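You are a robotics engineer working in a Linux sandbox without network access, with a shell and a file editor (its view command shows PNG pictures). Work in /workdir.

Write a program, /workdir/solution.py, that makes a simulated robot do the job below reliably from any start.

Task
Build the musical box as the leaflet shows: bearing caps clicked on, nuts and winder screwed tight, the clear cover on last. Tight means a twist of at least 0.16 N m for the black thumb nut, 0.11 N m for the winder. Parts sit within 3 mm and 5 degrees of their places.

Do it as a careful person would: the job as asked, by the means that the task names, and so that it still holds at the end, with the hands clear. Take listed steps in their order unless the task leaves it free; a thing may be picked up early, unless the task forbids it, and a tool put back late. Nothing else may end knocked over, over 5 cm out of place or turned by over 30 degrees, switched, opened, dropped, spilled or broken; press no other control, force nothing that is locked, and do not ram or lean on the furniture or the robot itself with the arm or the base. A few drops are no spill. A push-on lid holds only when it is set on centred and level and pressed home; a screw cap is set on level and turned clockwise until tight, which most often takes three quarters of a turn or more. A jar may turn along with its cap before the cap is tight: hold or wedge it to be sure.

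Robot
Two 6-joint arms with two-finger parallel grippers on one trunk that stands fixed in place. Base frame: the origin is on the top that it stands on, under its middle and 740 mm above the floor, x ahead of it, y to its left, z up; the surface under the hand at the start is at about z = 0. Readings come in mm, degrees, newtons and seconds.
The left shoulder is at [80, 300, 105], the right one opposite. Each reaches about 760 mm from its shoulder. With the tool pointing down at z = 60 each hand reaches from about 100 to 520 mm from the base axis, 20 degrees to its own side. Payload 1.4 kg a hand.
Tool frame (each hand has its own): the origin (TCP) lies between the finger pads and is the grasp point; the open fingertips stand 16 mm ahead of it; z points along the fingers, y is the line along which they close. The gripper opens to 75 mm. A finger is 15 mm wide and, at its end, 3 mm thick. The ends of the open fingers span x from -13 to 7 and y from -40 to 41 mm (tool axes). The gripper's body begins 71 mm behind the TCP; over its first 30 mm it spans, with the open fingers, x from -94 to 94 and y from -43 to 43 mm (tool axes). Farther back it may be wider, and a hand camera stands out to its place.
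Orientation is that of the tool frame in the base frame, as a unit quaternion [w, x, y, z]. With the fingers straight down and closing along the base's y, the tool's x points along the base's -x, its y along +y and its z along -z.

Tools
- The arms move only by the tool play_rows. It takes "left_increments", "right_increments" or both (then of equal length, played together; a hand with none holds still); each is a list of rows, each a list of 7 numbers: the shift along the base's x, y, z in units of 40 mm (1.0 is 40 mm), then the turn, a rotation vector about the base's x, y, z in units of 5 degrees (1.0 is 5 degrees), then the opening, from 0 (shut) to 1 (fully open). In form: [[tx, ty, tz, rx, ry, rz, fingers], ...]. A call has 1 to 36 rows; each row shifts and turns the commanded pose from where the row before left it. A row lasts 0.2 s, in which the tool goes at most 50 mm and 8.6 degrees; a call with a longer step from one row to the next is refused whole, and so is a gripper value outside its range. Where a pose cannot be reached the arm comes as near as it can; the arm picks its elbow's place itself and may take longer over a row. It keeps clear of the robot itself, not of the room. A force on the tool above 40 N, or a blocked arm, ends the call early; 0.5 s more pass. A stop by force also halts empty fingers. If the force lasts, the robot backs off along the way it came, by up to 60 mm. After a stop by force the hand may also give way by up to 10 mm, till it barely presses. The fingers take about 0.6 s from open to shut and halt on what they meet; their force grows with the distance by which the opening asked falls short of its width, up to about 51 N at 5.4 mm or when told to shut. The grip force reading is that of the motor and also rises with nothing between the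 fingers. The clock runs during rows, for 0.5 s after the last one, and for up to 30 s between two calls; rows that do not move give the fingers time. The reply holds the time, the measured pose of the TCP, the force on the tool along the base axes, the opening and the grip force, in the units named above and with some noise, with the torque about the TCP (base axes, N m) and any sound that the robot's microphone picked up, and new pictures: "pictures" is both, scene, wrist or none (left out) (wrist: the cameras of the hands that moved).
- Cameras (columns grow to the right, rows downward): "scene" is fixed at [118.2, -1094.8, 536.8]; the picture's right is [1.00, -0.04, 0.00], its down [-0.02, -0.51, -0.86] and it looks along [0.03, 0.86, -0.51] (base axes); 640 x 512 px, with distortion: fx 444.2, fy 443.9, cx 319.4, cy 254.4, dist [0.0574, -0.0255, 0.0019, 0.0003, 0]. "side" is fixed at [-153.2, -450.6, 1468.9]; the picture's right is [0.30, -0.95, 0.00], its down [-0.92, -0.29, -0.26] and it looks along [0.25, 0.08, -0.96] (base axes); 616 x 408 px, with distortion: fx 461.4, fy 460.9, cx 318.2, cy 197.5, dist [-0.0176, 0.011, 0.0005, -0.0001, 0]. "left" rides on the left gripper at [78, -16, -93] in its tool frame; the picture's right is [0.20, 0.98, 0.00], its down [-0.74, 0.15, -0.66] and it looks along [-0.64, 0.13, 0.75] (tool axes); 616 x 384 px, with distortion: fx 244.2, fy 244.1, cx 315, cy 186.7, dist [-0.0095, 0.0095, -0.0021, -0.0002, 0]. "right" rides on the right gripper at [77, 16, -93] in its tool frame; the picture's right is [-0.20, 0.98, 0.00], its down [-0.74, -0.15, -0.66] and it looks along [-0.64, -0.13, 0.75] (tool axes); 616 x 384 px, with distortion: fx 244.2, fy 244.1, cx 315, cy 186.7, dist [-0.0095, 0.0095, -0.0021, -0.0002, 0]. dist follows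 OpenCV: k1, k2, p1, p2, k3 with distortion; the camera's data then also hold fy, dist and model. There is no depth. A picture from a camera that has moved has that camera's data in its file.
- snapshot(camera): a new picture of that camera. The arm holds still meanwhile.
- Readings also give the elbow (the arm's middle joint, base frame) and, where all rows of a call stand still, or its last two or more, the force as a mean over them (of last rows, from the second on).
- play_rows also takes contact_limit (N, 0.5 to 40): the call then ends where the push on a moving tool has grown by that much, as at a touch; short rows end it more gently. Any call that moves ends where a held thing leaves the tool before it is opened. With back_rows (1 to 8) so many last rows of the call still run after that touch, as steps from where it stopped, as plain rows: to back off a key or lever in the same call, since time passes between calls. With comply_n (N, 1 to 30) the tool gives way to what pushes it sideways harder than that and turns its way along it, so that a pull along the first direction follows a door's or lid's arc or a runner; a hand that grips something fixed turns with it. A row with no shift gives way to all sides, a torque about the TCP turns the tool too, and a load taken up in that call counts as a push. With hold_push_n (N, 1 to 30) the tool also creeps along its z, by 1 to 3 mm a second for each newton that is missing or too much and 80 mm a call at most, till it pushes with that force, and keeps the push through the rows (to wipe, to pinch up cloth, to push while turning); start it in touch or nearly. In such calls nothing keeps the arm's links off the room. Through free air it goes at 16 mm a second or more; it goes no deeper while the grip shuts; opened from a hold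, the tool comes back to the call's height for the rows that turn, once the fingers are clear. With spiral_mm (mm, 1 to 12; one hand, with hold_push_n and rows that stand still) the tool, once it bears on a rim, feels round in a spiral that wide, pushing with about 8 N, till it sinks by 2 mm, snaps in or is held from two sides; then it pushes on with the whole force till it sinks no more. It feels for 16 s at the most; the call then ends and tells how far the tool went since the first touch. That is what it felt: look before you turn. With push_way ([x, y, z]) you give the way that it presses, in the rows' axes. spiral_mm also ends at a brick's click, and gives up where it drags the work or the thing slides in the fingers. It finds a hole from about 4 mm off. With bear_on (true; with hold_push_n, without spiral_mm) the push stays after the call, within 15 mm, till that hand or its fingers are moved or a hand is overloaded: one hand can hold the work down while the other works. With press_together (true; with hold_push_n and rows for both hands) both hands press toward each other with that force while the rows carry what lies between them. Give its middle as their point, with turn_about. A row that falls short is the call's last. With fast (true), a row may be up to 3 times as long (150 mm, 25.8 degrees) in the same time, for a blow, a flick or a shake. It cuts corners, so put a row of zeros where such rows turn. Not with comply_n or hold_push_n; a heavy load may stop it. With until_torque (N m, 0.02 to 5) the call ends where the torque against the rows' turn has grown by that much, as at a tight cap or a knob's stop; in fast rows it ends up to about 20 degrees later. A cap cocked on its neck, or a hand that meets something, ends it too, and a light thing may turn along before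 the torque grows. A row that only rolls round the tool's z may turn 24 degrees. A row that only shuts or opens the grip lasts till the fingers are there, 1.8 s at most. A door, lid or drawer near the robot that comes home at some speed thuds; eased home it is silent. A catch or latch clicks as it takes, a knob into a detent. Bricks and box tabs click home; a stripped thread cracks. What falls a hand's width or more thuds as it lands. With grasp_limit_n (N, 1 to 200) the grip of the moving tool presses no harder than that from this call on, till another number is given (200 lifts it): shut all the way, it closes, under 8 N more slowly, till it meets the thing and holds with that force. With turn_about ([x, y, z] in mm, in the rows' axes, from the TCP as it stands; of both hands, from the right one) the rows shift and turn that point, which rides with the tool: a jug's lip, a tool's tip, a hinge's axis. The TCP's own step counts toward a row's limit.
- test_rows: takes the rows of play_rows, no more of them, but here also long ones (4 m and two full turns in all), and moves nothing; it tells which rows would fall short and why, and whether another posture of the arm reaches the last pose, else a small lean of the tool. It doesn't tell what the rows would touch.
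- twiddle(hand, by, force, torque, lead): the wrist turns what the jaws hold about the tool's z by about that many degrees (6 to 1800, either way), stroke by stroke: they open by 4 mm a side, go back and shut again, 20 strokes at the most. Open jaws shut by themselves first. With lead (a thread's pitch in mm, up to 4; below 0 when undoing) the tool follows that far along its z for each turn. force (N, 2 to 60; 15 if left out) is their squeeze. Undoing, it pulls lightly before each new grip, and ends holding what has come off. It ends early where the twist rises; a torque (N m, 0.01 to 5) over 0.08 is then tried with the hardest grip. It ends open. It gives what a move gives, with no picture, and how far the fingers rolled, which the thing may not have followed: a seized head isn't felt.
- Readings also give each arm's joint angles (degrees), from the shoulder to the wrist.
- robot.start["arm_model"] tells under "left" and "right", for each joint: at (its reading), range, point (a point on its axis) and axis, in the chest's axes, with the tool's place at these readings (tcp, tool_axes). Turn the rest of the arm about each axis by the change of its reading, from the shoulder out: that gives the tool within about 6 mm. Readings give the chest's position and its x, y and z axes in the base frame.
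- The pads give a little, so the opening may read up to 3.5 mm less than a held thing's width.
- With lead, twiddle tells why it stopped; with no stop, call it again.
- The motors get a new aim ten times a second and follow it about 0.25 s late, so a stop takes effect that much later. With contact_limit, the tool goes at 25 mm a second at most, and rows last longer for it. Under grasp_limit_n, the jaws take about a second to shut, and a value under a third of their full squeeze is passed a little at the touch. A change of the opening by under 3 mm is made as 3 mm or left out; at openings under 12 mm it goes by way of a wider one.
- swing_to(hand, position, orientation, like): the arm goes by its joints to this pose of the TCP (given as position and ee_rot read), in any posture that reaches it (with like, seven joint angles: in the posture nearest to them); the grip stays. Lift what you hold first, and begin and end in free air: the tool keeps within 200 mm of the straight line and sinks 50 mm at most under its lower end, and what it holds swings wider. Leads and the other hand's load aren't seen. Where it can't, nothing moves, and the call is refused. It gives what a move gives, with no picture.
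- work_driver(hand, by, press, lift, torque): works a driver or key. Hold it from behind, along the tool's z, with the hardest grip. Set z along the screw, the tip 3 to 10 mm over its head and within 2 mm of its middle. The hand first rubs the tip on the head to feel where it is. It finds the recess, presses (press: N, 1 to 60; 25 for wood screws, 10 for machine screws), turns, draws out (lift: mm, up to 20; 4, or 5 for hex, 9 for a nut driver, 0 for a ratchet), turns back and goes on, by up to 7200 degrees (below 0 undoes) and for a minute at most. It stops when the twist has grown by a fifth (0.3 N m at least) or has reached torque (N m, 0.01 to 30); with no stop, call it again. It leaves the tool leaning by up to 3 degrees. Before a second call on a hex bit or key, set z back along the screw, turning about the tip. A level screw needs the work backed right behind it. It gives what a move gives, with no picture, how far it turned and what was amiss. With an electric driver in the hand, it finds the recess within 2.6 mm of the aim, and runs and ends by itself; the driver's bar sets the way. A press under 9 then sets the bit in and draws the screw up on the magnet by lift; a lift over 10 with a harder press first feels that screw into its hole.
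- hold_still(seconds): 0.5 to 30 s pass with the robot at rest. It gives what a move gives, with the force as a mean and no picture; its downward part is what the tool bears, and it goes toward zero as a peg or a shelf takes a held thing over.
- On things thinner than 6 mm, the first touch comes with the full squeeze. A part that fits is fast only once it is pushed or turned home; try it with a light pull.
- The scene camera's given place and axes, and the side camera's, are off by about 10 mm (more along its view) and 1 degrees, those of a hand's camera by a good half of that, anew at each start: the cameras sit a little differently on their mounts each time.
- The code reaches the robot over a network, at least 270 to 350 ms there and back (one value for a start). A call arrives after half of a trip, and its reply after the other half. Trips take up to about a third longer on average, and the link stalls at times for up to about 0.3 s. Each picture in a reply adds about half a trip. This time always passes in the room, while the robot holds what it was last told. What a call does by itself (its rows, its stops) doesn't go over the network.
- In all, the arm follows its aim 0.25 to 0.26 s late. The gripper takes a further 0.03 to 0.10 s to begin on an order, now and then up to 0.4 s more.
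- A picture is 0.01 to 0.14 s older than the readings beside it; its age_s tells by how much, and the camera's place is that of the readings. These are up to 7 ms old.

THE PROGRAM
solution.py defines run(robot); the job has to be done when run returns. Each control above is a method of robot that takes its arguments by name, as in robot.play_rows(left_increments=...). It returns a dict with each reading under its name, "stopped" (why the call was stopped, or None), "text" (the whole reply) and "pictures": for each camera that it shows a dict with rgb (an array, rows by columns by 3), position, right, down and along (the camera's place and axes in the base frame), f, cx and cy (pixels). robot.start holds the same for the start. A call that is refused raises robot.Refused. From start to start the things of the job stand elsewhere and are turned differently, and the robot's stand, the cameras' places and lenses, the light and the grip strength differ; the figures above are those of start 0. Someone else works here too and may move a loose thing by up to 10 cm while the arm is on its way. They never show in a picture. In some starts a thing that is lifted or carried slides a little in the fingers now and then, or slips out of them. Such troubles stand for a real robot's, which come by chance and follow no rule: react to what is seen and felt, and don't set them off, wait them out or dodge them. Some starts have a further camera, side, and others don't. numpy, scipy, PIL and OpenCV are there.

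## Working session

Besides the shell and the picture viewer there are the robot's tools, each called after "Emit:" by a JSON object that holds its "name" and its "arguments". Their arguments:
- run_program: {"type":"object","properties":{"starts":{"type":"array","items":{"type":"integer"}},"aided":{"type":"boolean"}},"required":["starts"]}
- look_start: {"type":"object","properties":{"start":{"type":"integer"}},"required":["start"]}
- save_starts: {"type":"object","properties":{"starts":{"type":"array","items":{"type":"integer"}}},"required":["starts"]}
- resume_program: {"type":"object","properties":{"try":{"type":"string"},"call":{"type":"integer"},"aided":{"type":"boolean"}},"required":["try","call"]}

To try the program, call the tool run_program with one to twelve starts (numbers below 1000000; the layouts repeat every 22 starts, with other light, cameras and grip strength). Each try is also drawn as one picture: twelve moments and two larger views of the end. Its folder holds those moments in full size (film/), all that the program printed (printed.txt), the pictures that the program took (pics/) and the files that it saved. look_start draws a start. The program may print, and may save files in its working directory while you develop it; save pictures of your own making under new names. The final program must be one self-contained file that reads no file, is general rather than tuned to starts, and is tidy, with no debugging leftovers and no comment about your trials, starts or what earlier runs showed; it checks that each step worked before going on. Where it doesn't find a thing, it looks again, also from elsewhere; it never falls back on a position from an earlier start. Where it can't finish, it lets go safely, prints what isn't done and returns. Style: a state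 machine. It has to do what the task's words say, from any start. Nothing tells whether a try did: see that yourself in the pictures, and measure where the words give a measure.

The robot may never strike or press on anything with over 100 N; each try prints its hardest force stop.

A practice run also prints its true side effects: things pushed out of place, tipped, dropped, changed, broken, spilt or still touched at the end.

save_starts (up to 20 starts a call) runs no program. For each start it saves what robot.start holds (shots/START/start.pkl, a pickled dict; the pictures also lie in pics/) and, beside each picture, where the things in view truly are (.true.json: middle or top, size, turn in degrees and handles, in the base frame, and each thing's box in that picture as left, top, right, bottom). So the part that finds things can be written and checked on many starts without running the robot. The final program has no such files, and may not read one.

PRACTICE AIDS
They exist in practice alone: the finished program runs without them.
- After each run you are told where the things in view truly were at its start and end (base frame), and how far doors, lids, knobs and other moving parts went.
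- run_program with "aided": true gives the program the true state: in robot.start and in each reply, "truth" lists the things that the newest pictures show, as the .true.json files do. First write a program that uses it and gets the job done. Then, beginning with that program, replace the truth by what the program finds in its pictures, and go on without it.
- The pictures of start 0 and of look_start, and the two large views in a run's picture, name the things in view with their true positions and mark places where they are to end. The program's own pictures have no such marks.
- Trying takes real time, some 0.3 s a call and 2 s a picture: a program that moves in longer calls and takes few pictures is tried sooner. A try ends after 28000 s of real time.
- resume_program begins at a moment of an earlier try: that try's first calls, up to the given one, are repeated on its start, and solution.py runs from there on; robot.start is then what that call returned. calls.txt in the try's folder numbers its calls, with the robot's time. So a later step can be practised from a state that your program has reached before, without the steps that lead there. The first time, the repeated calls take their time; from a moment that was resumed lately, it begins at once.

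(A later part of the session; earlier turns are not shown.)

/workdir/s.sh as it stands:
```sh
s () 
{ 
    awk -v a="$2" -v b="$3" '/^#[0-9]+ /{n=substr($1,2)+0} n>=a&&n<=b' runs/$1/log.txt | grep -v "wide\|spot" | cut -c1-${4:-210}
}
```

Emit:
{"name": "run_program", "arguments": {"starts": [53,59,75,60,67,44,49,54]}}

```text
start 53: the program ran to its end; ended at 544 s after 765 calls; force stops 0; side effects: none; picture: runs/038_start53/film.png
truly, at the start (base frame, mm): pinned cylinder middle [243.0, -31.0, 16.0], turned 3.0 degrees; steel comb middle [364.0, -110.0, 17.0], turned -87.0 degrees; copper clamp bar middle [425.0, -107.0, 16.0], turned -87.0 degrees; spring barrel middle [248.0, -221.0, 11.0], turned 67.0 degrees; governor wheel middle [7.0, -177.0, 9.0], turned 134.0 degrees; air brake middle [324.0, -272.0, 12.0], turned -44.0 degrees; clear cover middle [448.0, 140.0, 50.0], turned -90.0 degrees; bearing cap middle [472.0, -172.0, 5.0], turned -40.0 degrees; bearing cap middle [147.0, 26.0, 5.0], turned -161.0 degrees; black thumb nut middle [385.0, -270.0, 7.0], turned 46.0 degrees; black thumb nut middle [91.0, -6.0, 7.0], turned 103.0 degrees; winder middle [341.0, -215.0, 6.0], turned 121.0 degrees; key block middle [412.0, 438.0, 29.0], turned -90.0 degrees; key block middle [255.0, 438.0, 29.0], turned -90.0 degrees; comb rest middle [384.0, -109.0, 7.0], turned -87.0 degrees; musical box base middle [275.0, 140.0, 37.0], turned -90.0 degrees
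truly, at the end (base frame, mm): pinned cylinder middle [243.0, -31.0, 16.0], turned 3.0 degrees; steel comb middle [364.0, -110.0, 17.0], turned -87.0 degrees; copper clamp bar middle [425.0, -107.0, 16.0], turned -87.0 degrees; spring barrel middle [248.0, -221.0, 11.0], turned 67.0 degrees; governor wheel middle [297.0, 48.0, 43.0], turned -104.0 degrees; air brake middle [324.0, -272.0, 12.0], turned -44.0 degrees; clear cover middle [448.0, 140.0, 50.0], turned -90.0 degrees; bearing cap middle [472.0, -172.0, 5.0], turned -40.0 degrees; bearing cap middle [147.0, 26.0, 5.0], turned -161.0 degrees; black thumb nut middle [385.0, -270.0, 7.0], turned 46.0 degrees; black thumb nut middle [91.0, -6.0, 7.0], turned 103.0 degrees; winder middle [341.0, -215.0, 6.0], turned 121.0 degrees; key block middle [255.0, 438.0, 29.0], turned -90.0 degrees; black piano key middle [190.0, 585.0, 15.0], turned -180.0 degrees; black piano key middle [232.0, 585.0, 15.0], turned -180.0 degrees; black piano key middle [274.0, 585.0, 15.0], turned -180.0 degrees
setback at call 70 grasp wheel the arm fell short
setback at call 95 grasp wheel the arm was stopped on its way
setback at call 112 grasp wheel the arm fell short
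setback at call 165 grasp wheel no free way for the arm
setback at call 165 slide wheel no hand can pick it up
setback at call 224 grasp wheel no free way for the arm
setback at call 590 slide wheel no hand can pick it up
setback at call 614 grasp wheel the arm fell short
setback at call 721 grasp wheel no free way for the arm
The musical box is built.

start 59: the program ran to its end; ended at 413 s after 387 calls; force stops 0; side effects: none; picture: runs/038_start59/film.png
truly, at the start (base frame, mm): pinned cylinder middle [31.0, -103.0, 15.0], turned 16.0 degrees; steel comb middle [373.0, -101.0, 17.0], turned -93.0 degrees; copper clamp bar middle [434.0, -105.0, 16.0], turned -93.0 degrees; spring barrel middle [425.0, -241.0, 11.0], turned 5.0 degrees; governor wheel middle [283.0, -257.0, 9.0], turned 151.0 degrees; air brake middle [286.0, -62.0, 12.0], turned 150.0 degrees; clear cover middle [443.0, 127.0, 50.0], turned -89.0 degrees; bearing cap middle [475.0, -168.0, 5.0], turned -179.0 degrees; bearing cap middle [71.0, -171.0, 5.0], turned 177.0 degrees; black thumb nut middle [179.0, -191.0, 7.0], turned 122.0 degrees; black thumb nut middle [398.0, -303.0, 7.0], turned -132.0 degrees; winder middle [310.0, -198.0, 6.0], turned -43.0 degrees; key block middle [412.0, 438.0, 29.0], turned -90.0 degrees; key block middle [255.0, 438.0, 29.0], turned -90.0 degrees; musical box base middle [275.0, 140.0, 37.0], turned -90.0 degrees; comb rest middle [393.0, -102.0, 7.0], turned -93.0 degrees
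truly, at the end (base frame, mm): pinned cylinder middle [297.0, 137.0, 58.0], turned -90.0 degrees; steel comb middle [373.0, -101.0, 17.0], turned -93.0 degrees; copper clamp bar middle [434.0, -105.0, 16.0], turned -93.0 degrees; spring barrel middle [425.0, -241.0, 11.0], turned 5.0 degrees; governor wheel middle [283.0, -257.0, 9.0], turned 151.0 degrees; air brake middle [286.0, -62.0, 12.0], turned 150.0 degrees; clear cover middle [443.0, 127.0, 50.0], turned -89.0 degrees; bearing cap middle [297.0, 73.0, 64.0], turned -91.0 degrees; bearing cap middle [297.0, 202.0, 64.0], turned 91.0 degrees; black thumb nut middle [179.0, -191.0, 7.0], turned 122.0 degrees; black thumb nut middle [398.0, -303.0, 7.0], turned -132.0 degrees; winder middle [310.0, -198.0, 6.0], turned -43.0 degrees; key block middle [255.0, 438.0, 29.0], turned -90.0 degrees; black piano key middle [190.0, 585.0, 15.0], turned -180.0 degrees; black piano key middle [232.0, 585.0, 15.0], turned -180.0 degrees; black piano key middle [274.0, 585.0, 15.0], turned -180.0 degrees
The musical box is built.

start 75: the program ran to its end; ended at 1252 s after 2196 calls; force stops 0; side effects: none; picture: runs/038_start75/film.png
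truly, at the start (base frame, mm): pinned cylinder middle [243.0, -31.0, 16.0], turned 3.0 degrees; steel comb middle [364.0, -110.0, 17.0], turned -87.0 degrees; copper clamp bar middle [425.0, -107.0, 16.0], turned -87.0 degrees; spring barrel middle [248.0, -221.0, 11.0], turned 67.0 degrees; governor wheel middle [7.0, -177.0, 9.0], turned 134.0 degrees; air brake middle [324.0, -272.0, 12.0], turned -44.0 degrees; clear cover middle [448.0, 140.0, 50.0], turned -90.0 degrees; bearing cap middle [472.0, -172.0, 5.0], turned -40.0 degrees; bearing cap middle [147.0, 26.0, 5.0], turned -161.0 degrees; black thumb nut middle [385.0, -270.0, 7.0], turned 46.0 degrees; black thumb nut middle [91.0, -6.0, 7.0], turned 103.0 degrees; winder middle [341.0, -215.0, 6.0], turned 121.0 degrees; key block middle [412.0, 438.0, 29.0], turned -90.0 degrees; key block middle [255.0, 438.0, 29.0], turned -90.0 degrees; comb rest middle [384.0, -109.0, 7.0], turned -87.0 degrees; musical box base middle [275.0, 140.0, 37.0], turned -90.0 degrees
truly, at the end (base frame, mm): pinned cylinder middle [243.0, -31.0, 16.0], turned 3.0 degrees; steel comb middle [364.0, -110.0, 17.0], turned -87.0 degrees; copper clamp bar middle [425.0, -107.0, 16.0], turned -87.0 degrees; spring barrel middle [248.0, -221.0, 11.0], turned 67.0 degrees; governor wheel middle [297.0, 48.0, 43.0], turned -9.0 degrees; air brake middle [324.0, -272.0, 12.0], turned -44.0 degrees; clear cover middle [448.0, 140.0, 50.0], turned -90.0 degrees; bearing cap middle [297.0, 73.0, 64.0], turned -90.0 degrees; bearing cap middle [297.0, 202.0, 64.0], turned -90.0 degrees; black thumb nut middle [385.0, -270.0, 7.0], turned 46.0 degrees; black thumb nut middle [91.0, -6.0, 7.0], turned 103.0 degrees; winder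 middle [341.0, -215.0, 6.0], turned 121.0 degrees; key block middle [255.0, 438.0, 29.0], turned -90.0 degrees; black piano key middle [190.0, 585.0, 15.0], turned -180.0 degrees; black piano key middle [232.0, 585.0, 15.0], turned -180.0 degrees; black piano key middle [274.0, 585.0, 15.0], turned -180.0 degrees
setback at call 263 grasp cap the fingers met something on their way down
setback at call 342 grasp cap it is not where it was
setback at call 489 grasp wheel the arm fell short
setback at call 577 grasp wheel no free way for the arm
setback at call 910 slide wheel no hand can pick it up
setback at call 951 search wheel the arm fell short
setback at call 1003 grasp wheel the arm fell short
setback at call 1067 grasp wheel no free way for the arm
setback at call 1488 grasp wheel the arm was stopped on its way
setback at call 1600 grasp wheel the arm fell short
setback at call 1688 slide wheel no free way for the arm
setback at call 2155 slide wheel no hand can pick it up
The musical box is built.

start 60: the program ran to its end; ended at 500 s after 537 calls; force stops 0; side effects: none; picture: runs/038_start60/film.png
truly, at the start (base frame, mm): pinned cylinder middle [118.0, -32.0, 20.0], turned -77.0 degrees; steel comb middle [383.0, -122.0, 17.0], turned -91.0 degrees; copper clamp bar middle [443.0, -124.0, 16.0], turned -91.0 degrees; spring barrel middle [215.0, -160.0, 11.0], turned -122.0 degrees; governor wheel middle [242.0, -41.0, 9.0], turned 117.0 degrees; air brake middle [328.0, -285.0, 12.0], turned -26.0 degrees; clear cover middle [448.0, 140.0, 50.0], turned -90.0 degrees; bearing cap middle [419.0, -262.0, 5.0], turned 175.0 degrees; bearing cap middle [432.0, -13.0, 5.0], turned 4.0 degrees; black thumb nut middle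 [290.0, -188.0, 7.0], turned -150.0 degrees; black thumb nut middle [200.0, -242.0, 7.0], turned -83.0 degrees; winder middle [50.0, -156.0, 6.0], turned 122.0 degrees; key block middle [412.0, 438.0, 29.0], turned -90.0 degrees; comb rest middle [402.0, -123.0, 7.0], turned -91.0 degrees; key block middle [255.0, 438.0, 29.0], turned -90.0 degrees; musical box base middle [275.0, 140.0, 37.0], turned -90.0 degrees
truly, at the end (base frame, mm): pinned cylinder middle [118.0, -32.0, 20.0], turned -77.0 degrees; steel comb middle [383.0, -122.0, 17.0], turned -91.0 degrees; copper clamp bar middle [443.0, -124.0, 16.0], turned -91.0 degrees; spring barrel middle [248.0, 228.0, 45.0], turned -66.0 degrees; governor wheel middle [242.0, -41.0, 9.0], turned 117.0 degrees; air brake middle [328.0, -285.0, 12.0], turned -26.0 degrees; clear cover middle [448.0, 140.0, 50.0], turned -90.0 degrees; bearing cap middle [419.0, -262.0, 5.0], turned 175.0 degrees; bearing cap middle [432.0, -13.0, 5.0], turned 4.0 degrees; black thumb nut middle [290.0, -188.0, 7.0], turned -150.0 degrees; black thumb nut middle [200.0, -242.0, 7.0], turned -83.0 degrees; winder middle [247.0, 228.0, 71.0], turned 76.0 degrees; key block middle [255.0, 438.0, 29.0], turned -90.0 degrees; black piano key middle [190.0, 585.0, 15.0], turned -180.0 degrees; black piano key middle [232.0, 585.0, 15.0], turned -180.0 degrees; black piano key middle [274.0, 585.0, 15.0], turned -180.0 degrees
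setback at call 184 grasp winder the arm fell short
setback at call 392 grasp winder no free way for the arm
The musical box is built.

start 67: the program ran to its end; ended at 640 s after 232 calls; force stops 0; side effects: none; picture: runs/038_start67/film.png
truly, at the start (base frame, mm): pinned cylinder middle [106.0, -73.0, 20.0], turned -73.0 degrees; steel comb middle [293.0, -117.0, 17.0], turned -95.0 degrees; copper clamp bar middle [353.0, -122.0, 16.0], turned -95.0 degrees; spring barrel middle [132.0, -248.0, 11.0], turned -88.0 degrees; governor wheel middle [429.0, -227.0, 9.0], turned -57.0 degrees; air brake middle [452.0, -37.0, 12.0], turned 20.0 degrees; clear cover middle [448.0, 140.0, 50.0], turned -90.0 degrees; bearing cap middle [329.0, -250.0, 5.0], turned 62.0 degrees; bearing cap middle [308.0, -30.0, 5.0], turned -81.0 degrees; black thumb nut middle [307.0, -203.0, 7.0], turned -46.0 degrees; black thumb nut middle [25.0, -142.0, 7.0], turned 6.0 degrees; winder middle [226.0, -223.0, 6.0], turned -151.0 degrees; key block middle [412.0, 438.0, 29.0], turned -90.0 degrees; key block middle [255.0, 438.0, 29.0], turned -90.0 degrees; musical box base middle [275.0, 140.0, 37.0], turned -90.0 degrees; comb rest middle [313.0, -118.0, 7.0], turned -95.0 degrees
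truly, at the end (base frame, mm): pinned cylinder middle [106.0, -73.0, 20.0], turned -73.0 degrees; steel comb middle [253.0, 135.0, 56.0], turned -90.0 degrees; copper clamp bar middle [238.0, 134.0, 61.0], turned -90.0 degrees; spring barrel middle [132.0, -248.0, 11.0], turned -88.0 degrees; governor wheel middle [429.0, -227.0, 9.0], turned -57.0 degrees; air brake middle [452.0, -37.0, 12.0], turned 20.0 degrees; clear cover middle [448.0, 140.0, 50.0], turned -90.0 degrees; bearing cap middle [329.0, -250.0, 5.0], turned 62.0 degrees; bearing cap middle [308.0, -30.0, 5.0], turned -81.0 degrees; black thumb nut middle [238.0, 103.0, 69.0], turned 140.0 degrees; black thumb nut middle [238.0, 167.0, 69.0], turned 118.0 degrees; winder middle [226.0, -223.0, 6.0], turned -151.0 degrees; key block middle [255.0, 438.0, 29.0], turned -90.0 degrees; black piano key middle [190.0, 585.0, 15.0], turned -180.0 degrees; black piano key middle [232.0, 585.0, 15.0], turned -180.0 degrees; black piano key middle [274.0, 585.0, 15.0], turned -180.0 degrees
The musical box is built.

start 44: the program ran to its end; ended at 1028 s after 870 calls; force stops 0; side effects: none; picture: runs/038_start44/film.png
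truly, at the start (base frame, mm): pinned cylinder middle [12.0, -473.0, 15.0], turned -144.0 degrees; steel comb middle [375.0, -400.0, 17.0], turned -90.0 degrees; copper clamp bar middle [436.0, -400.0, 16.0], turned -90.0 degrees; spring barrel middle [143.0, -504.0, 11.0], turned 92.0 degrees; governor wheel middle [359.0, -519.0, 9.0], turned 63.0 degrees; air brake middle [383.0, -308.0, 12.0], turned -179.0 degrees; clear cover middle [442.0, -123.0, 50.0], turned -89.0 degrees; bearing cap middle [300.0, -350.0, 5.0], turned -164.0 degrees; bearing cap middle [303.0, -402.0, 5.0], turned 122.0 degrees; black thumb nut middle [74.0, -601.0, 7.0], turned 31.0 degrees; black thumb nut middle [477.0, -471.0, 7.0], turned 171.0 degrees; winder middle [391.0, -599.0, 6.0], turned -48.0 degrees; front strip middle [403.0, 310.0, 12.0], turned -90.0 degrees; fall board middle [447.0, 310.0, 15.0], turned -90.0 degrees; black piano key middle [358.0, 285.0, 15.0], turned -180.0 degrees; black piano key middle [316.0, 285.0, 15.0], turned -180.0 degrees
truly, at the end (base frame, mm): pinned cylinder middle [297.0, -164.0, 58.0], turned -90.0 degrees; steel comb middle [253.0, -164.0, 56.0], turned -90.0 degrees; copper clamp bar middle [238.0, -165.0, 61.0], turned 90.0 degrees; spring barrel middle [143.0, -504.0, 11.0], turned 92.0 degrees; governor wheel middle [359.0, -519.0, 9.0], turned 63.0 degrees; air brake middle [383.0, -308.0, 12.0], turned -179.0 degrees; clear cover middle [442.0, -123.0, 50.0], turned -89.0 degrees; bearing cap middle [297.0, -99.0, 64.0], turned 90.0 degrees; bearing cap middle [297.0, -228.0, 64.0], turned -90.0 degrees; black thumb nut middle [74.0, -601.0, 7.0], turned 31.0 degrees; black thumb nut middle [477.0, -471.0, 7.0], turned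 171.0 degrees; winder middle [391.0, -599.0, 6.0], turned -48.0 degrees; cylinder rest middle [220.0, -400.0, 7.0], turned -90.0 degrees; black piano key middle [190.0, 285.0, 15.0], turned -180.0 degrees; black piano key middle [232.0, 285.0, 15.0], turned -180.0 degrees; comb rest middle [395.0, -400.0, 7.0], turned -90.0 degrees
setback at call 50 grasp cylinder it is not where it was
setback at call 169 grasp cap it is not where it was
setback at call 312 grasp cap it is not where it was
setback at call 456 set_down cap it slipped out of the fingers
setback at call 511 grasp cap it is not where it was
setback at call 611 set_down cap it slipped out of the fingers
setback at call 796 grasp comb it is not where it was
setback at call 836 grasp bar it is not where it was
The musical box is built.

start 49: the program ran to its end; ended at 650 s after 539 calls; force stops 0; side effects: none; picture: runs/038_start49/film.png
truly, at the start (base frame, mm): pinned cylinder middle [314.0, -432.0, 15.0], turned 78.0 degrees; steel comb middle [429.0, -350.0, 17.0], turned -100.0 degrees; copper clamp bar middle [489.0, -360.0, 16.0], turned -100.0 degrees; spring barrel middle [165.0, -612.0, 11.0], turned -5.0 degrees; governor wheel middle [235.0, -501.0, 9.0], turned 169.0 degrees; air brake middle [452.0, -470.0, 12.0], turned 126.0 degrees; clear cover middle [448.0, -160.0, 50.0], turned -90.0 degrees; bearing cap middle [428.0, -550.0, 5.0], turned -15.0 degrees; bearing cap middle [152.0, -508.0, 5.0], turned 146.0 degrees; black thumb nut middle [355.0, -600.0, 7.0], turned 82.0 degrees; black thumb nut middle [302.0, -620.0, 7.0], turned 134.0 degrees; winder middle [141.0, -392.0, 6.0], turned 173.0 degrees; front strip middle [403.0, 310.0, 12.0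], turned -90.0 degrees; fall board middle [447.0, 310.0, 15.0], turned -90.0 degrees; black piano key middle [358.0, 285.0, 15.0], turned -180.0 degrees; black piano key middle [316.0, 285.0, 15.0], turned -180.0 degrees
truly, at the end (base frame, mm): pinned cylinder middle [314.0, -432.0, 15.0], turned 78.0 degrees; steel comb middle [429.0, -350.0, 17.0], turned -100.0 degrees; copper clamp bar middle [489.0, -360.0, 16.0], turned -100.0 degrees; spring barrel middle [251.0, -69.0, 45.0], turned -50.0 degrees; governor wheel middle [297.0, -252.0, 43.0], turned 167.0 degrees; air brake middle [253.0, -252.0, 49.0], turned -91.0 degrees; clear cover middle [276.0, -160.0, 74.0], turned -90.0 degrees; bearing cap middle [428.0, -550.0, 5.0], turned -15.0 degrees; bearing cap middle [152.0, -508.0, 5.0], turned 146.0 degrees; black thumb nut middle [355.0, -600.0, 7.0], turned 82.0 degrees; black thumb nut middle [302.0, -620.0, 7.0], turned 134.0 degrees; winder middle [251.0, -70.0, 71.0], turned -35.0 degrees; cylinder rest middle [220.0, -400.0, 7.0], turned -90.0 degrees; black piano key middle [190.0, 285.0, 15.0], turned -180.0 degrees; black piano key middle [274.0, 285.0, 15.0], turned -180.0 degrees; black piano key middle [316.0, 285.0, 15.0], turned -180.0 degrees
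setback at call 48 grasp barrel it is not where it was
setback at call 192 grasp winder it is not where it was
setback at call 444 grasp brake it is not where it was
setback at call 474 grasp wheel it is not where it was
setback at call 506 grasp cover it is not where it was
The musical box is built.

start 54: the program ran to its end; ended at 656 s after 304 calls; force stops 0; side effects: none; picture: runs/038_start54/film.png
truly, at the start (base frame, mm): pinned cylinder middle [88.0, -112.0, 20.0], turned -88.0 degrees; steel comb middle [375.0, -150.0, 17.0], turned -90.0 degrees; copper clamp bar middle [436.0, -150.0, 16.0], turned -90.0 degrees; spring barrel middle [247.0, -197.0, 11.0], turned -47.0 degrees; governor wheel middle [397.0, -313.0, 9.0], turned -94.0 degrees; air brake middle [229.0, -85.0, 12.0], turned -150.0 degrees; clear cover middle [437.0, 92.0, 50.0], turned -89.0 degrees; bearing cap middle [160.0, -75.0, 5.0], turned -69.0 degrees; bearing cap middle [305.0, -295.0, 5.0], turned -65.0 degrees; black thumb nut middle [438.0, -67.0, 7.0], turned -155.0 degrees; black thumb nut middle [368.0, -370.0, 7.0], turned 76.0 degrees; winder middle [249.0, -270.0, 6.0], turned -49.0 degrees; key block middle [412.0, 388.0, 29.0], turned -90.0 degrees; comb rest middle [395.0, -150.0, 7.0], turned -90.0 degrees; key block middle [255.0, 388.0, 29.0], turned -90.0 degrees; black piano key middle [358.0, 535.0, 15.0], turned -180.0 degrees
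truly, at the end (base frame, mm): pinned cylinder middle [297.0, 86.0, 58.0], turned -90.0 degrees; steel comb middle [253.0, 84.0, 56.0], turned -90.0 degrees; copper clamp bar middle [238.0, 84.0, 61.0], turned 90.0 degrees; spring barrel middle [247.0, -197.0, 11.0], turned -47.0 degrees; governor wheel middle [397.0, -313.0, 9.0], turned -94.0 degrees; air brake middle [229.0, -85.0, 12.0], turned -150.0 degrees; clear cover middle [275.0, 89.0, 74.0], turned -89.0 degrees; bearing cap middle [160.0, -75.0, 5.0], turned -69.0 degrees; bearing cap middle [305.0, -295.0, 5.0], turned -65.0 degrees; black thumb nut middle [238.0, 116.0, 69.0], turned -131.0 degrees; black thumb nut middle [368.0, -370.0, 7.0], turned 76.0 degrees; winder middle [249.0, -270.0, 6.0], turned -49.0 degrees; black piano key middle [190.0, 535.0, 15.0], turned -180.0 degrees; black piano key middle [232.0, 535.0, 15.0], turned -180.0 degrees; key block middle [255.0, 388.0, 29.0], turned -90.0 degrees; black piano key middle [274.0, 535.0, 15.0], turned -180.0 degrees
setback at call 51 grasp cylinder it is not where it was
setback at call 91 grasp comb it is not where it was
setback at call 152 grasp bar it is not where it was
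setback at call 207 grasp nut it is not where it was
setback at call 273 grasp cover it is not where it was
The musical box is built.
```

```bash
cd /workdir && cat > cl.sh <<'E'
# cl RUN FROM TO WIDTH : compact log
. ./s.sh; s $1 $2 $3 600 | grep -v "meas\|^ *0\.[0-9]* \(True\|False\)\|      off" | awk '/ test /{c++; k++; last=$0; next} !/ test /{if(k){sub(/^.*fall short: /,"",last); print "   ... "k" failed tests, last: " last}; c=0;k=0} {print}' | grep -v "^== \(LOCATE\|PLAN\|RECOVER\|GRASP\)" | sed 's/ M \[[^]]*\]//; s/pictu=wrist//; s/  */ /g; s/ hand out of reach, approached as far as the arm can//' | cut -c1-${4:-240}
E
bash cl.sh 038_start53 44 800 230 | head -110
```

```text
#44 t98 l n5 [ 3.6 -102.1 2.8 0.1 1.3 30.2] -> p [238.4, 79.0, 139.5] F [-0.1, 0.9, -1.0] gap 0.0 37.5 
== NEXT_STEP wheel [call 44, setbacks 0, cpu 33, rss 354]
 ... 11 failed tests, last: row 21, 27 (row 21: the arm would meet the robot's body; short by 22.0 mm and 7.0 degrees; no clear posture reaches the last pose from here)
 leg GRASP left 1 last part at [ 14.64 -173.77 0.01] cpu 0.4
#65 t110 l n21 [-240.9 -256.8 -82.2 -9.1 -11.2 -148.1] -> p [-0.2, -176.3, 60.4] F [-0.2, 0.5, 0.6] gap 47.2 0.0 
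#66 t111 l n2 [ -2.2 -3. -13.6 0.6 0.2 0. ] -> p [-2.5, -180.0, 46.4] F [0.2, 1.6, 0.0] gap 47.2 0.1 
#67 t112 l n2 [ 0.9 0.8 -0.5 -0.3 0.1 1.1] conta=15.0 -> p [-3.3, -179.3, 44.7] F [-0.3, -1.7, 0.3] gap 47.2 0.1 
#68 t114 l n2 [ 1.7 0.1 1.2 -0.4 -0.1 0.3] conta=15.0 -> p [-2.9, -179.6, 44.9] F [-0.9, 1.9, -0.4] gap 47.2 0.0 
#69 t115 l n2 [ 1.3 0.4 1. 0. -0.2 0.1] conta=15.0 -> p [-2.3, -179.2, 45.8] F [-0.1, -1.2, 0.4] gap 47.2 0.0 
#70 t116 l n5 [ 0.4 -0.3 -16.4 0.2 -0.3 -0.3] conta=5.0 -> p [-2.1, -178.6, 44.0] F [-0.1, 1.8, 0.9] gap 47.0 0.1 left: row 2 (row 2: the arm would meet the robot's body; short by 4.0 mm and 0.0 degrees)
!! SETBACK the arm fell short @ play < probe < take < grasp
#71 t118 l n5 [ 0.4 0.5 29.9 0. -0. 0. ] -> p [-1.5, -179.0, 72.5] F [0.5, 0.6, -0.6] gap 47.2 0.0 
== SEARCH wheel [call 71, setbacks 1, cpu 34, rss 354]
#73 t120 l n3 [24.8 40.5 69.6 -4.1 2.1 -3.1] -> p [25.8, -139.7, 141.5] F [-0.1, -1.1, 1.2] gap 47.2 0.1 
#75 t122 l n7 [ 61.1 -9. -23.4 -13.4 16.8 -39.3] -> p [86.7, -148.3, 118.2] F [-0.4, 1.8, -0.1] gap 47.2 0.0 
#77 t125 l n6 [-86.9 -19. -28.9 6. -8.2 29.7] -> p [-1.0, -166.2, 88.5] F [0.2, -1.7, -0.2] gap 47.2 0.1 
#79 t127 l n6 [ 1.9 -6.8 -0.8 -0.8 -1.2 -39.4] -> p [1.7, -173.4, 88.7] F [0.0, 0.3, 0.1] gap 47.2 0.0 
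#81 t130 l n3 [14.1 1.4 -4.5 -1.6 10. -0.7] -> p [15.5, -172.7, 82.9] F [0.8, -2.0, 0.2] gap 47.2 0.1 
 SEEK True 22 guesses 3 s
 ... 8 failed tests, last: row 10, 11, 12, 13, 17, 18, 19, 20, 21, 22, 23 (row 10: the arm would meet the other arm; short by 35.0 mm and 7.0 degrees; no clear posture reaches the last pose from her
 leg GRASP right 5 last part at [ 14.79 -174.93 0. ] cpu 0.1
#91 t142 l n28 [159.2 636.5 87.1 35. 11.2 219.6] -> p [175.8, 463.3, 171.3] F [0.2, 1.1, -0.5] gap 47.2 0.1 
 ... 2 failed tests, last: row 16 (row 16: the arm would meet the robot's body; short by 15.0 mm and 4.0 degrees; another posture of the arm reaches the last pose)
#95 t148 r n18 [-227.9 362.7 -114.9 -9.8 7.9 107. ] -> p [49.2, -170.6, 85.6] F [1.0, -0.3, -0.8] gap 46.2 0.0 STOP row 17 (right hand): the arm was blocked (arm near the robot's body); the comma stops so far: 1
!! SETBACK the arm was stopped on its way @ follow < move < travel < take < grasp
#96 t149 r n5 [ 0.1 0.1 30. -0. 0. -0. ] -> p [49.5, -171.9, 114.8] F [0.2, 0.3, 0.0] gap 46.2 0.0 stops so far: 1
 ... 8 failed tests, last: row 21, 22, 23, 24, 25, 26 (row 21: the arm would meet the other arm; short by 10.0 mm and 1.0 degrees; no clear posture reaches the last pose from here; it does with the t
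 leg GRASP left 1 last part at [ 14.79 -174.93 0. ] cpu 0.2
#106 t156 r n15 [ 207.5 -380.3 60.2 -1.5 -6.9 -101.9] -> p [255.3, -553.9, 174.5] F [-0.3, 0.1, -0.4] gap 46.2 0.1 stops so far: 1
#111 t170 l n27 [-178.6 -643.2 -111.9 19.1 -0.7 -131. ] -> p [-3.1, -176.9, 59.1] F [0.0, 1.0, -0.1] gap 47.2 0.1 stops so far: 1
#112 t171 l n2 [ 0.8 -3.9 -11.9 0.2 0.2 2. ] -> p [-2.3, -180.2, 50.1] F [0.2, 3.8, 0.1] gap 47.2 0.2 left: row 1 (row 1: the arm would meet the robot's body; short by 3.0 mm and 1.0 degrees) | stops so far: 1
!! SETBACK the arm fell short @ play < probe < glide < take < grasp
#113 t173 l n5 [ 0.4 0.6 29.9 0. -0. 0. ] -> p [-1.7, -182.0, 80.5] F [0.5, 1.8, -0.8] gap 47.2 0.2 stops so far: 1
 ... 10 failed tests, last: row 11, 12, 13, 14, 15, 16, 17, 18, 19 (row 11: the arm would meet the other arm; short by 23.0 mm and 5.0 degrees; no clear posture reaches the last pose from here)
 leg GRASP right 1 last part at [ 14.96 -175.22 0.03] cpu 0.3
#125 t182 l n23 [176.4 645.8 89.5 -0. 7.5 130.3] -> p [174.3, 468.3, 169.5] F [0.6, 0.8, 0.9] gap 47.2 0.0 stops so far: 1
 ... 40 failed tests, last: row 29, 30 (row 29: the arm would meet the robot's body; short by 15.0 mm and 6.0 degrees; no clear posture reaches the last pose from here)
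!! SETBACK no free way for the arm @ way < move < travel < take < grasp
== SLIDE wheel [call 165, setbacks 4, cpu 55, rss 354]
!! SETBACK no hand can pick it up @ slide
== SEARCH wheel [call 165, setbacks 5, cpu 55, rss 354]
#167 t207 l n24 [-151.1 -607.1 -27.3 -7.5 -8.4 -173.4] -> p [23.7, -145.8, 142.9] F [0.1, -0.5, 0.3] gap 47.2 0.0 stops so far: 1
#169 t210 l n7 [ 63.3 -3.2 -24.7 -13.8 16.1 -39.3] -> p [87.3, -146.2, 117.6] F [0.2, -0.9, 0.6] gap 47.2 0.1 stops so far: 1
#171 t212 l n5 [-87.5 -21.5 -28.2 5.9 -7.8 29.4] -> p [-1.9, -167.8, 88.8] F [0.9, -0.9, 0.4] gap 47.2 0.0 stops so far: 1
#173 t215 l n6 [ 2.9 -7.5 -0.9 -0.7 -1.2 -39. ] -> p [2.7, -176.2, 90.0] F [-0.6, 0.7, -0.1] gap 47.2 0.1 stops so far: 1
#175 t217 l n3 [11.2 3.9 -5.6 -1.3 9.9 -0.6] -> p [14.5, -171.8, 82.7] F [-0.1, -2.4, 0.1] gap 47.2 0.2 stops so far: 1
 SEEK True 22 guesses 3 s
 ... 8 failed tests, last: row 9, 10, 11, 12, 13, 18, 19, 20, 21, 22, 23, 24, 25 (row 9: the arm would meet the other arm; short by 3.0 mm and 1.0 degrees; no clear posture reaches the last pose fro
 leg GRASP right 1 last part at [ 13.93 -175. 0. ] cpu 0.1
#185 t229 l n28 [160.2 635.6 87.3 35.5 11. 219.5] -> p [174.1, 464.1, 171.0] F [0.8, -0.6, 0.2] gap 47.2 0.0 stops so far: 1
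 ... 39 failed tests, last: row 23, 24 (row 23: the arm would meet the robot's body; short by 16.0 mm and 5.0 degrees; no clear posture reaches the last pose from here)
!! SETBACK no free way for the arm @ way < move < travel < take < grasp
 ... 206 failed tests, last: row 20, 21, 22, 23, 24, 25, 26, 27 (row 20: the arm would meet the robot's body; short by 4.0 mm and 0.0 degrees; no clear posture reaches the last pose from here; it does 
== SLIDE wheel [call 502, setbacks 6, cpu 72, rss 354]
 ... 72 failed tests, last: row 29, 30, 31 (row 29: the arm would meet the robot's body; short by 19.0 mm and 3.0 degrees; another posture of the arm reaches the last pose)
#584 t365 l n33 [-182.9 -661.6 -115.4 -25.4 -30.3 -237.3] -> p [-10.5, -198.5, 56.9] F [0.3, -0.8, -0.1] gap 0.0 38.4 stops so far: 1
#585 t367 l n5 [ 0. -0.2 -18.9 0.6 0.7 -1.8] conta=15.0 -> p [-9.2, -197.5, 37.7] F [-0.1, 0.0, 0.7] gap 0.0 38.1 stops so far: 1
#586 t368 l n2 [-1.3 -1.1 0.3 -0.3 0.3 0.1] conta=15.0 -> p [-10.5, -197.8, 36.1] F [0.2, -1.9, -0.4] gap 0.0 38.1 stops so far: 1
#587 t370 l n2 [ 0. -0.8 1.9 -0.1 -0.2 0.2] conta=15.0 -> p [-10.0, -199.4, 38.5] F [0.4, 1.5, 0.3] gap 0.0 37.8 stops so far: 1
#588 t372 l n8 [ -0.7 0.5 -18.6 0.2 -0.1 0.1] conta=5.0 -> p [-11.5, -198.3, 26.3] F [0.3, -0.1, 1.5] gap 0.0 38.0 STOP row 7 (left hand): the force on the tool changed by as much as was asked; the c stops so far: 1
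#589 t377 l n21 [24.8 41. -1.1 -0. -0.1 0. ] hold_=4.0 push_=[0, 0, -1] -> p [5.9, -176.9, 23.4] F [-1.3, -2.8, 5.0] gap 0.0 38.0 stops so far: 1
#590 t379 l n4 [ 0.4 0.4 30.1 -0. -0. 0. ] -> p [11.9, -158.2, 40.7] F [-0.7, 0.6, -0.9] gap 0.0 37.6 stops so far: 1
!! SETBACK no hand can pick it up @ slide
#591 t380 l n5 [ 0.4 0.5 30.1 -0. -0. 0. ] -> p [11.8, -158.2, 71.1] F [0.0, -0.6, -0.2] gap 0.0 37.7 stops so far: 1
== SEARCH wheel [call 591, setbacks 7, cpu 79, rss 354]
#593 t384 l n11 [34. 59.6 70.6 27.3 -9.5 66. ] -> p [47.8, -97.4, 141.9] F [0.1, -1.2, -0.3] gap 0.0 38.3 stops so far: 1
#595 t387 l n7 [ 62. -11.3 -24.5 -14.2 16.4 -38.9] -> p [110.1, -110.6, 118.6] F [0.8, 0.1, 0.2] gap 0.0 38.3 stops so far: 1
#597 t389 l n4 [-109. -33.4 -48.8 5.7 -7.9 19.4] -> p [0.5, -143.4, 70.8] F [0.2, 1.1, 0.0] gap 0.0 37.9 stops so far: 1
#603 t398 l n27 [ 15.5 -12.7 -6.7 29. 18. 106.2] -> p [17.4, -154.6, 62.5] F [-0.7, -0.9, 0.7] gap 0.0 38.1 stops so far: 1
#609 t408 l n32 [ -15. 13. 8.4 -26.5 -23.5 -146.4] -> p [1.4, -144.7, 71.3] F [0.2, -0.2, 0.4] gap 0.0 37.7 stops so far: 1
 SEEK True 24 guesses 3 s
 leg GRASP left 0 last part at [ 23.38 -142.56 0. ] cpu 0.0
#612 t421 l n36 [ 7.9 -6.3 -12.1 36.2 34.6 174.1] -> p [8.6, -148.5, 58.7] F [-0.1, 1.5, 0.6] gap 46.4 0.0 stops so far: 1
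#613 t422 l n2 [ 0.6 -3.1 -11.6 0.3 0.4 -0.4] -> p [8.6, -151.5, 48.1] F [-0.6, 0.6, 0.0] gap 46.4 0.1 stops so far: 1
#614 t424 l n5 [ 0.4 -0.3 -18.3 -0. 0.3 0.1] conta=5.0 -> p [10.3, -151.9, 32.9] F [0.2, -0.3, 0.4] gap 46.4 0.1 left: row 4 (row 4: the arm would meet the robot's body; short by 4.0 mm and 0.0 degrees) | stops so far: 1
!! SETBACK the arm fell short @ play < probe < take < grasp
#615 t426 l n5 [ 0.4 0.4 30. -0. -0. 0. ] -> p [11.3, -151.8, 61.7] F [0.9, 0.4, -0.6] gap 46.4 0.2 stops so far: 1
== SEARCH wheel [call 615, setbacks 8, cpu 86, rss 354]
#618 t433 l n28 [ 20.1 44.5 80.6 -15.1 -45.9 -112.5] -> p [29.0, -107.6, 142.3] F [-0.1, 1.1, -0.2] gap 46.4 0.0 stops so far: 1
#620 t436 l n7 [ 66.3 -10. -24.4 -13.9 16.4 -39.1] -> p [96.4, -117.2, 118.8] F [-0.1, 0.8, -0.2] gap 46.4 0.0 stops so far: 1
#622 t438 l n4 [-94.2 -25.7 -49.1 4.5 -8. 9.8] -> p [0.4, -143.6, 70.5] F [0.0, 2.8, 1.1] gap 46.4 0.2 stops so far: 1
#625 t447 l n32 [ 22.1 -1.9 -6.3 37.8 38.9 141.5] -> p [25.1, -144.5, 63.2] F [-1.1, 1.4, 0.0] gap 46.4 0.0 stops so far: 1
#628 t456 l n36 [ -11. 1.6 5. -50.3 -18.4 -172.6] -> p [14.0, -143.7, 69.6] F [0.1, 0.3, 0.1] gap 46.4 0.1 stops so far: 1
 SEEK True 21 guesses 3 s
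 ... 18 failed tests, last: row 14, 15, 16, 17, 18, 19, 20, 21, 22, 23, 24, 25, 26 (row 14: the arm would meet the other arm; short by 13.0 mm and 3.0 degrees; no clear posture reaches the last pose 
 leg GRASP right 5 last part at [ 23.51 -142.05 0. ] cpu 0.2
#648 t472 l n30 [160.7 607.5 100.4 39. 6.8 228.9] -> p [175.4, 463.6, 169.2] F [0.0, -1.3, -1.0] gap 46.4 0.0 stops so far: 1
 ... 73 failed tests, last: row 20 (row 20: the arm would meet the robot's body; short by 14.0 mm and 7.0 degrees; no clear posture reaches the last pose from here)
!! SETBACK no free way for the arm @ way < move < travel < take < grasp
 ... 13 failed tests, last: row 24 (row 24: the arm would meet the robot's body; short by 14.0 mm and 0.0 degrees; no clear posture reaches the last pose from here; it does with the tool turned by [-
 leg GRASP right 5 last part at [ 23.51 -142.05 0. ] cpu 0.3
 ... 2 failed tests, last: row 16 (row 16: the arm would meet the robot's body; short by 4.0 mm and 1.0 degrees; another posture of the arm reaches the last pose)
#746 t511 r n17 [-217.5 394.5 -118.1 -9. 9. 97.3] -> p [39.2, -158.4, 56.9] F [0.3, -1.0, -0.4] gap 46.2 0.1 stops so far: 1
#747 t512 r n2 [ -2.4 -2.4 -12.7 0.1 0.5 0.4] -> p [35.7, -160.5, 44.2] F [0.4, -1.1, 0.5] gap 46.2 0.0 stops so far: 1
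#748 t514 r n5 [ 0.4 -0.4 -17.7 0.1 -0. 0.3] conta=5.0 -> p [36.1, -161.7, 25.7] F [-0.3, 0.1, 1.0] gap 46.2 0.1 stops so far: 1
#749 t516 r n1 [0. 0. 0. 0. 0. 0.] -> p [36.1, -161.7, 25.8] F [0.3, -0.2, 0.6] gap 10.7 54.7 stops so far: 1
#750 t517 r n3 [ 0.2 0.1 29.9 0. 0. -0. ] -> p [35.4, -161.7, 55.5] F [0.5, -0.8, -0.3] gap 10.7 55.0 stops so far: 1
 leg INSERT right * last part at [ 22.01 -143.09 31.18] cpu 0.0
== INSERT wheel [call 750, setbacks 9, cpu 100, rss 354]
#753 t522 r n17 [272.7 193.1 35.7 2. -5. 117.2] -> p [307.8, 31.2, 92.9] F [0.0, 0.7, 0.7] gap 10.7 55.1 stops so far: 1
#754 t524 r n2 [ 1.9 -0.2 -2.4 -0.5 -0.4 -0.2] conta=15.0 -> p [309.5, 31.3, 89.2] F [-0.9, 0.0, -0.5] gap 10.7 55.0 stops so far: 1
#755 t525 r n3 [ 0.1 -0.3 -7.7 0.1 -0. -0.2] conta=8.0 -> p [309.2, 30.8, 80.9] F [0.4, -0.5, 0.0] gap 10.7 54.9 stops so far: 1
#756 t527 r n6 [ 0.3 0.2 -9.1 -0.4 -0.6 -0.1] conta=6.0 -> p [310.1, 31.6, 72.1] F [-0.6, -0.2, 0.0] gap 10.7 55.2 stops so far: 1
#757 t530 r n9 [ -0.1 0. -19.7 0. -0. 0. ] conta=6.0 -> p [310.3, 30.8, 56.2] F [-1.3, 0.6, 0.9] gap 10.7 54.7 STOP row 9 (right hand): the force on the tool changed by as much as was asked; the stops so far: 1
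#758 t531 r n2 [0. 0. 0. 0. 0. 0.] -> p [309.8, 30.1, 56.3] F [0.0, -0.2, 0.3] gap 17.6 0.1 stops so far: 1
#759 t533 r n3 [ 0.2 -0. 30. -0. 0. -0. ] -> p [310.8, 31.9, 85.4] F [-0.8, 0.9, 0.4] gap 17.6 0.1 stops so far: 1
== VERIFY wheel [call 759, setbacks 9, cpu 101, rss 354]
 insp [-0.25 -0.23 -2.73 0.59 -0.19 0.6 ] [(0.69, np.float64(0.7), 0.83)]
#762 t538 r n17 [ 1.7 8.9 14.1 37. 7.2 -111.9] -> p [312.9, 38.1, 102.2] F [-0.4, -0.2, -0.6] gap 17.6 0.0 stops so far: 1
 insp [-0.68 -0.07 -0.4 0.38 -1.02 0.25] [(0.69, np.float64(0.87), 0.81), (0.7, np.float64(0.93), 0.96)]
```

```bash
cd /workdir && cat hz.py | head -40; sed -n '/^KINDS/,/^STEPS/p' src/c_models.py | cut -c1-220; sed -n '/^def grips_/,/^class Kind/p' src/c_models.py | head -40; sed -n 1,20p src/c_models.py
```

```text
exec(open('dv.py').read())
from truth import things
NAMES={'pinned cylinder':'cylinder','steel comb':'comb','copper clamp bar':'bar','spring barrel':'barrel','governor wheel':'wheel','air brake':'brake','clear cover':'cover','bearing cap':'cap','black thumb nut':'nut','winder':'winder'}
BY={0:-160,5:-160,7:-160,8:-160,19:-160,2:40,11:40,20:40,10:90,21:90,14:-60}
SURV=[0,1,2,3,4,5,9,10,13,14,20,21]
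def true_pose(t):
    k=NAMES[t['name']];x,y,z=t['centre'];yaw=t['yaw'];f=t['foot_top_z'][0]
    if k=='cap': return flat(x,y,0,yaw+90)@CAP_LYING
    if k=='winder': return flat(x,y,0,yaw)@WINDER_LYING
    if k=="cylinder": return flat(x,y,z,yaw+180)@turn(1,-1.7 if z<16 else 0)
    if k in('comb','bar','cover'): return flat(x,y,f,yaw+90)
    return flat(x,y,0,yaw)
def true_base(s): s%=22;return flat(225 if s in(13,21) else 275,BY.get(s,140),0,0)
def true_parts(s):
    out=[]
    for t in things(s):
        if t['name'] in NAMES:
            k=NAMES[t['name']];T=true_pose(t)
            if not any(a==k and np.linalg.norm(b[:3,3]-T[:3,3])<14 for a,b in out): out.append((k,T))
    return out
def start_of(s):
    d=f'runs/008_start{s}/'
    return rd(f'shots/{s}/start.pkl'),[rd(f) for f in sorted(glob.glob(d+'right_survey*.pkl'))]
KINDS = {
    "cylinder": Kind(CYLINDER, [turn(0, a) for a in range(0, 360, 10)], [(shift(z=15.2) @ turn(1, -1.7), [0])], [],
                     upright_grips(28, -10, (0, 180), (0, 10, 20, -12), 20), [((x, 0, 0), Y, 28) for x in (0, -30, 28)]),
    "cap": Kind(CAP, HALF, [(np.eye(4), [0, -8, 8, -16, 16]), (CAP_LYING, [0])], [turn(1, 90), turn(1, 162)],
                upright_grips(27, 7, (90,), (0, 15), 15, (0, 2.5)) + upright_grips(27, 5, (90,), (28, -15), 0) + lying_cap_grips(),
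                [((0, 0, 10), X, 27), ((0, 0, 15), Y, 10), ((11.5, 0, 9), Y, 10), ((12.5, 0, 8.85), Z, 17.7), ((11.45, 0, 2), X, 4.1)],
                upright_grips(0, 17.7, (90,), (0, 10, 20), 0, (0, 3.5))),
    "comb": Kind(COMB, [np.eye(4)], STANDING, [OVER], upright_grips(54.3, 0.4, (90, -90), (0, 8, -8, 18), 8, (0.35, 0)),
                 [((0.35, y, 4.5), X, 54.3) for y in (0, 32, -32)] + [((-19, y, 3), Z, 6) for y in (0, 44, -44)],
                 upright_grips(0, 6, (0, 15, -15, 180), (0, 10, -10), 0, (-25, 0))),
    "bar": Kind(BAR, HALF, STANDING, [turn(1, 90)],
                upright_grips(17.4, -1, (90,), (0, 8, -8, 18), 8) + upright_grips(17.4, 0.3, (90,), (0, 8, -8, 18), 8, cost=1),
                [((0, y, 2), X, 17.4) for y in (0, 20, 36)] + [((0, y, 2), Z, 4) for y in (0, 22, 41)],
                upright_grips(0, 4, (0, 20, -20), (0, 10, 20), 0)),
    "nut": Kind(NUT, ROUND, STANDING, [turn(0, 90), OVER], upright_grips(22.5, 3.5, (0,), LEANS, 12),
                [((0, 0, 8.5), Y, 22.5), ((0, 0, 6.4), Z, 12.8)]),
    "barrel": Kind(BARREL, ROUND, STANDING, [turn(0, 98), OVER], upright_grips(36, 7, (0,), LEANS, 12),
                   [((0, 0, 13), Y, 36), ((0, 0, 1.5), Y, 41.4), ((8, 0, 10.35), Z, 20.7)]),
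    "winder": Kind(WINDER, HALF, STANDING, [WINDER_LYING], upright_grips(31.6, 13, (90,), (0, 15, -15), 15),
                   all_round(7, 11.6) + [((0, 0, 22), X, 31.6)]),
    "brake": Kind(BRAKE, HALF, STANDING, [turn(0, 97), OVER], upright_grips(9, 9, (0,), LEANS, 12),
                  all_round(1.35, 15) + [((0, 0, 13), Y, 9), ((0, 0, 17.5), X, 31.6), ((0, 0, 12), Z, 24)]),
    "wheel": Kind(WHEEL, ROUND, STANDING, [turn(0, 125), OVER], upright_grips(11.6, 5.5, (0,), LEANS, 12),
                  [((0, 0, 12), Y, 11.6), ((0, 0, 1.6), Y, 32.6), ((0, 0, 9), Z, 18)]),
    "cover": Kind(COVER, HALF, STANDING, [], upright_grips(22, 85, range(0, 180, 15), (0, 10, 20, 30), 30), all_round(93, 22)),
}


class Thread:
    """How a part is screwed on: the pitch, the turn after which it feels the same to the fingers, and the twist to reach."""

    def __init__(self, pitch, period, torque):
        self.pitch, self.period, self.torque = pitch, period, torque


class Step:
    """A step of the leaflet. seat is the part's place on the base; from the height entry on, the base guides it;
    drop is how far above its seat the hand may have to leave it, over the height at which it is brought there.

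    axis is the one that the part may turn about in its seat; beside is how far along y from the seat it goes in best, and slant
    how much farther for each mm of height; catches tells that it can hang on the studs a little above its seat."""

    def __init__(self, name, seat, entry, drop=0.0, over=None, axis=None, beside=0.0, slant=0.0, clicks=False, catches=False, thread=None):
        self.name, self.seat, self.entry, self.drop, self.over = name, seat, entry, drop, over or entry + 15
        self.axis, self.beside, self.slant, self.clicks, self.catches, self.thread = axis, beside, slant, clicks, catches, thread
        self.seats = [seat @ turn(2, yaw) for yaw in range(0, 180 if name == "winder" else 1, 10)]

    def misfit(self, T):
        """How far a pose on the base is beside the seat, above it, and turned from it."""
        off = inv(self.seat) @ T
        angle = (min(apart(twin, off)[1] for twin in KINDS[self.name].twins) if self.axis is None
                 else angle_between(off[:3, :3] @ self.axis, self.axis))
        return np.array([np.linalg.norm(off[:2, 3]), abs(off[2, 3]), angle])


STEPS = [Step("cylinder", flat(22.2, -4.0, 57.9, 90), 10, over=28, axis=X, beside=1.3),


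# ---------------------------------------------------------------- the gripper

FINGER = {"a": (7.2, -0.5, 13.6), "b": (7.3, 2.5, 14.7), "c": (-4.4, 0.1, 14.9), "d": (-17.2, 0.1, 0.8), "e": (-47.6, 2.2, -32.8),
          "f": (6.7, 3.3, -55.0), "g": (7.3, 7.15, -12.4), "h": (7.1, 22.85, -49.8)}
FINGER_END = np.array([FINGER[k] for k in "abcdg"] + [(-4.4, 2.4, 14.9), (-17.2, 2.6, 0.8), (7.1, 0.6, -12.4), (-28, 0.9, -11.5),
                                                      (5.5, 0, 16.7), (5.5, 2.5, 16.7), (-3, 0, 16.7), (-3, 2.4, 16.7)])
FINGER_ROOT = np.array([FINGER[k] for k in "efgh"] + [(7.1, 0.6, -12.4), (-28, 0.9, -11.5), (-28, 3, -11.5), (-50, 14, -50),
                                                      (8, 25, -62), (8, 3, -62), (-70, 3, -62), (-70, 18, -62)])
FINGER_SHAPES = {s: Shape([("", FINGER_END * (1, s, 1)), ("", FINGER_ROOT * (1, s, 1))], step=5) for s in (1, -1)}
PALM = Shape([("", np.vstack([box(-94, -60, -45, 45, -100, -47), box(-60, 17, -48, 48, -100, -61)]))], step=8)
CAMERA = Shape([("", prism([(17, -75), (17, -133), (76, -133), (101, -100), (93, -80)], -40, 40))], step=8)
PAD, FULL_GAP, FINGER_ROOM = np.array([1.0, 0.0, 10.0]), 75.0, 7.0


def fingertips(gap):
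    return np.vstack([FINGER_END * (1, s, 1) + (0, s * gap / 2, 0) for s in (1, -1)])
```

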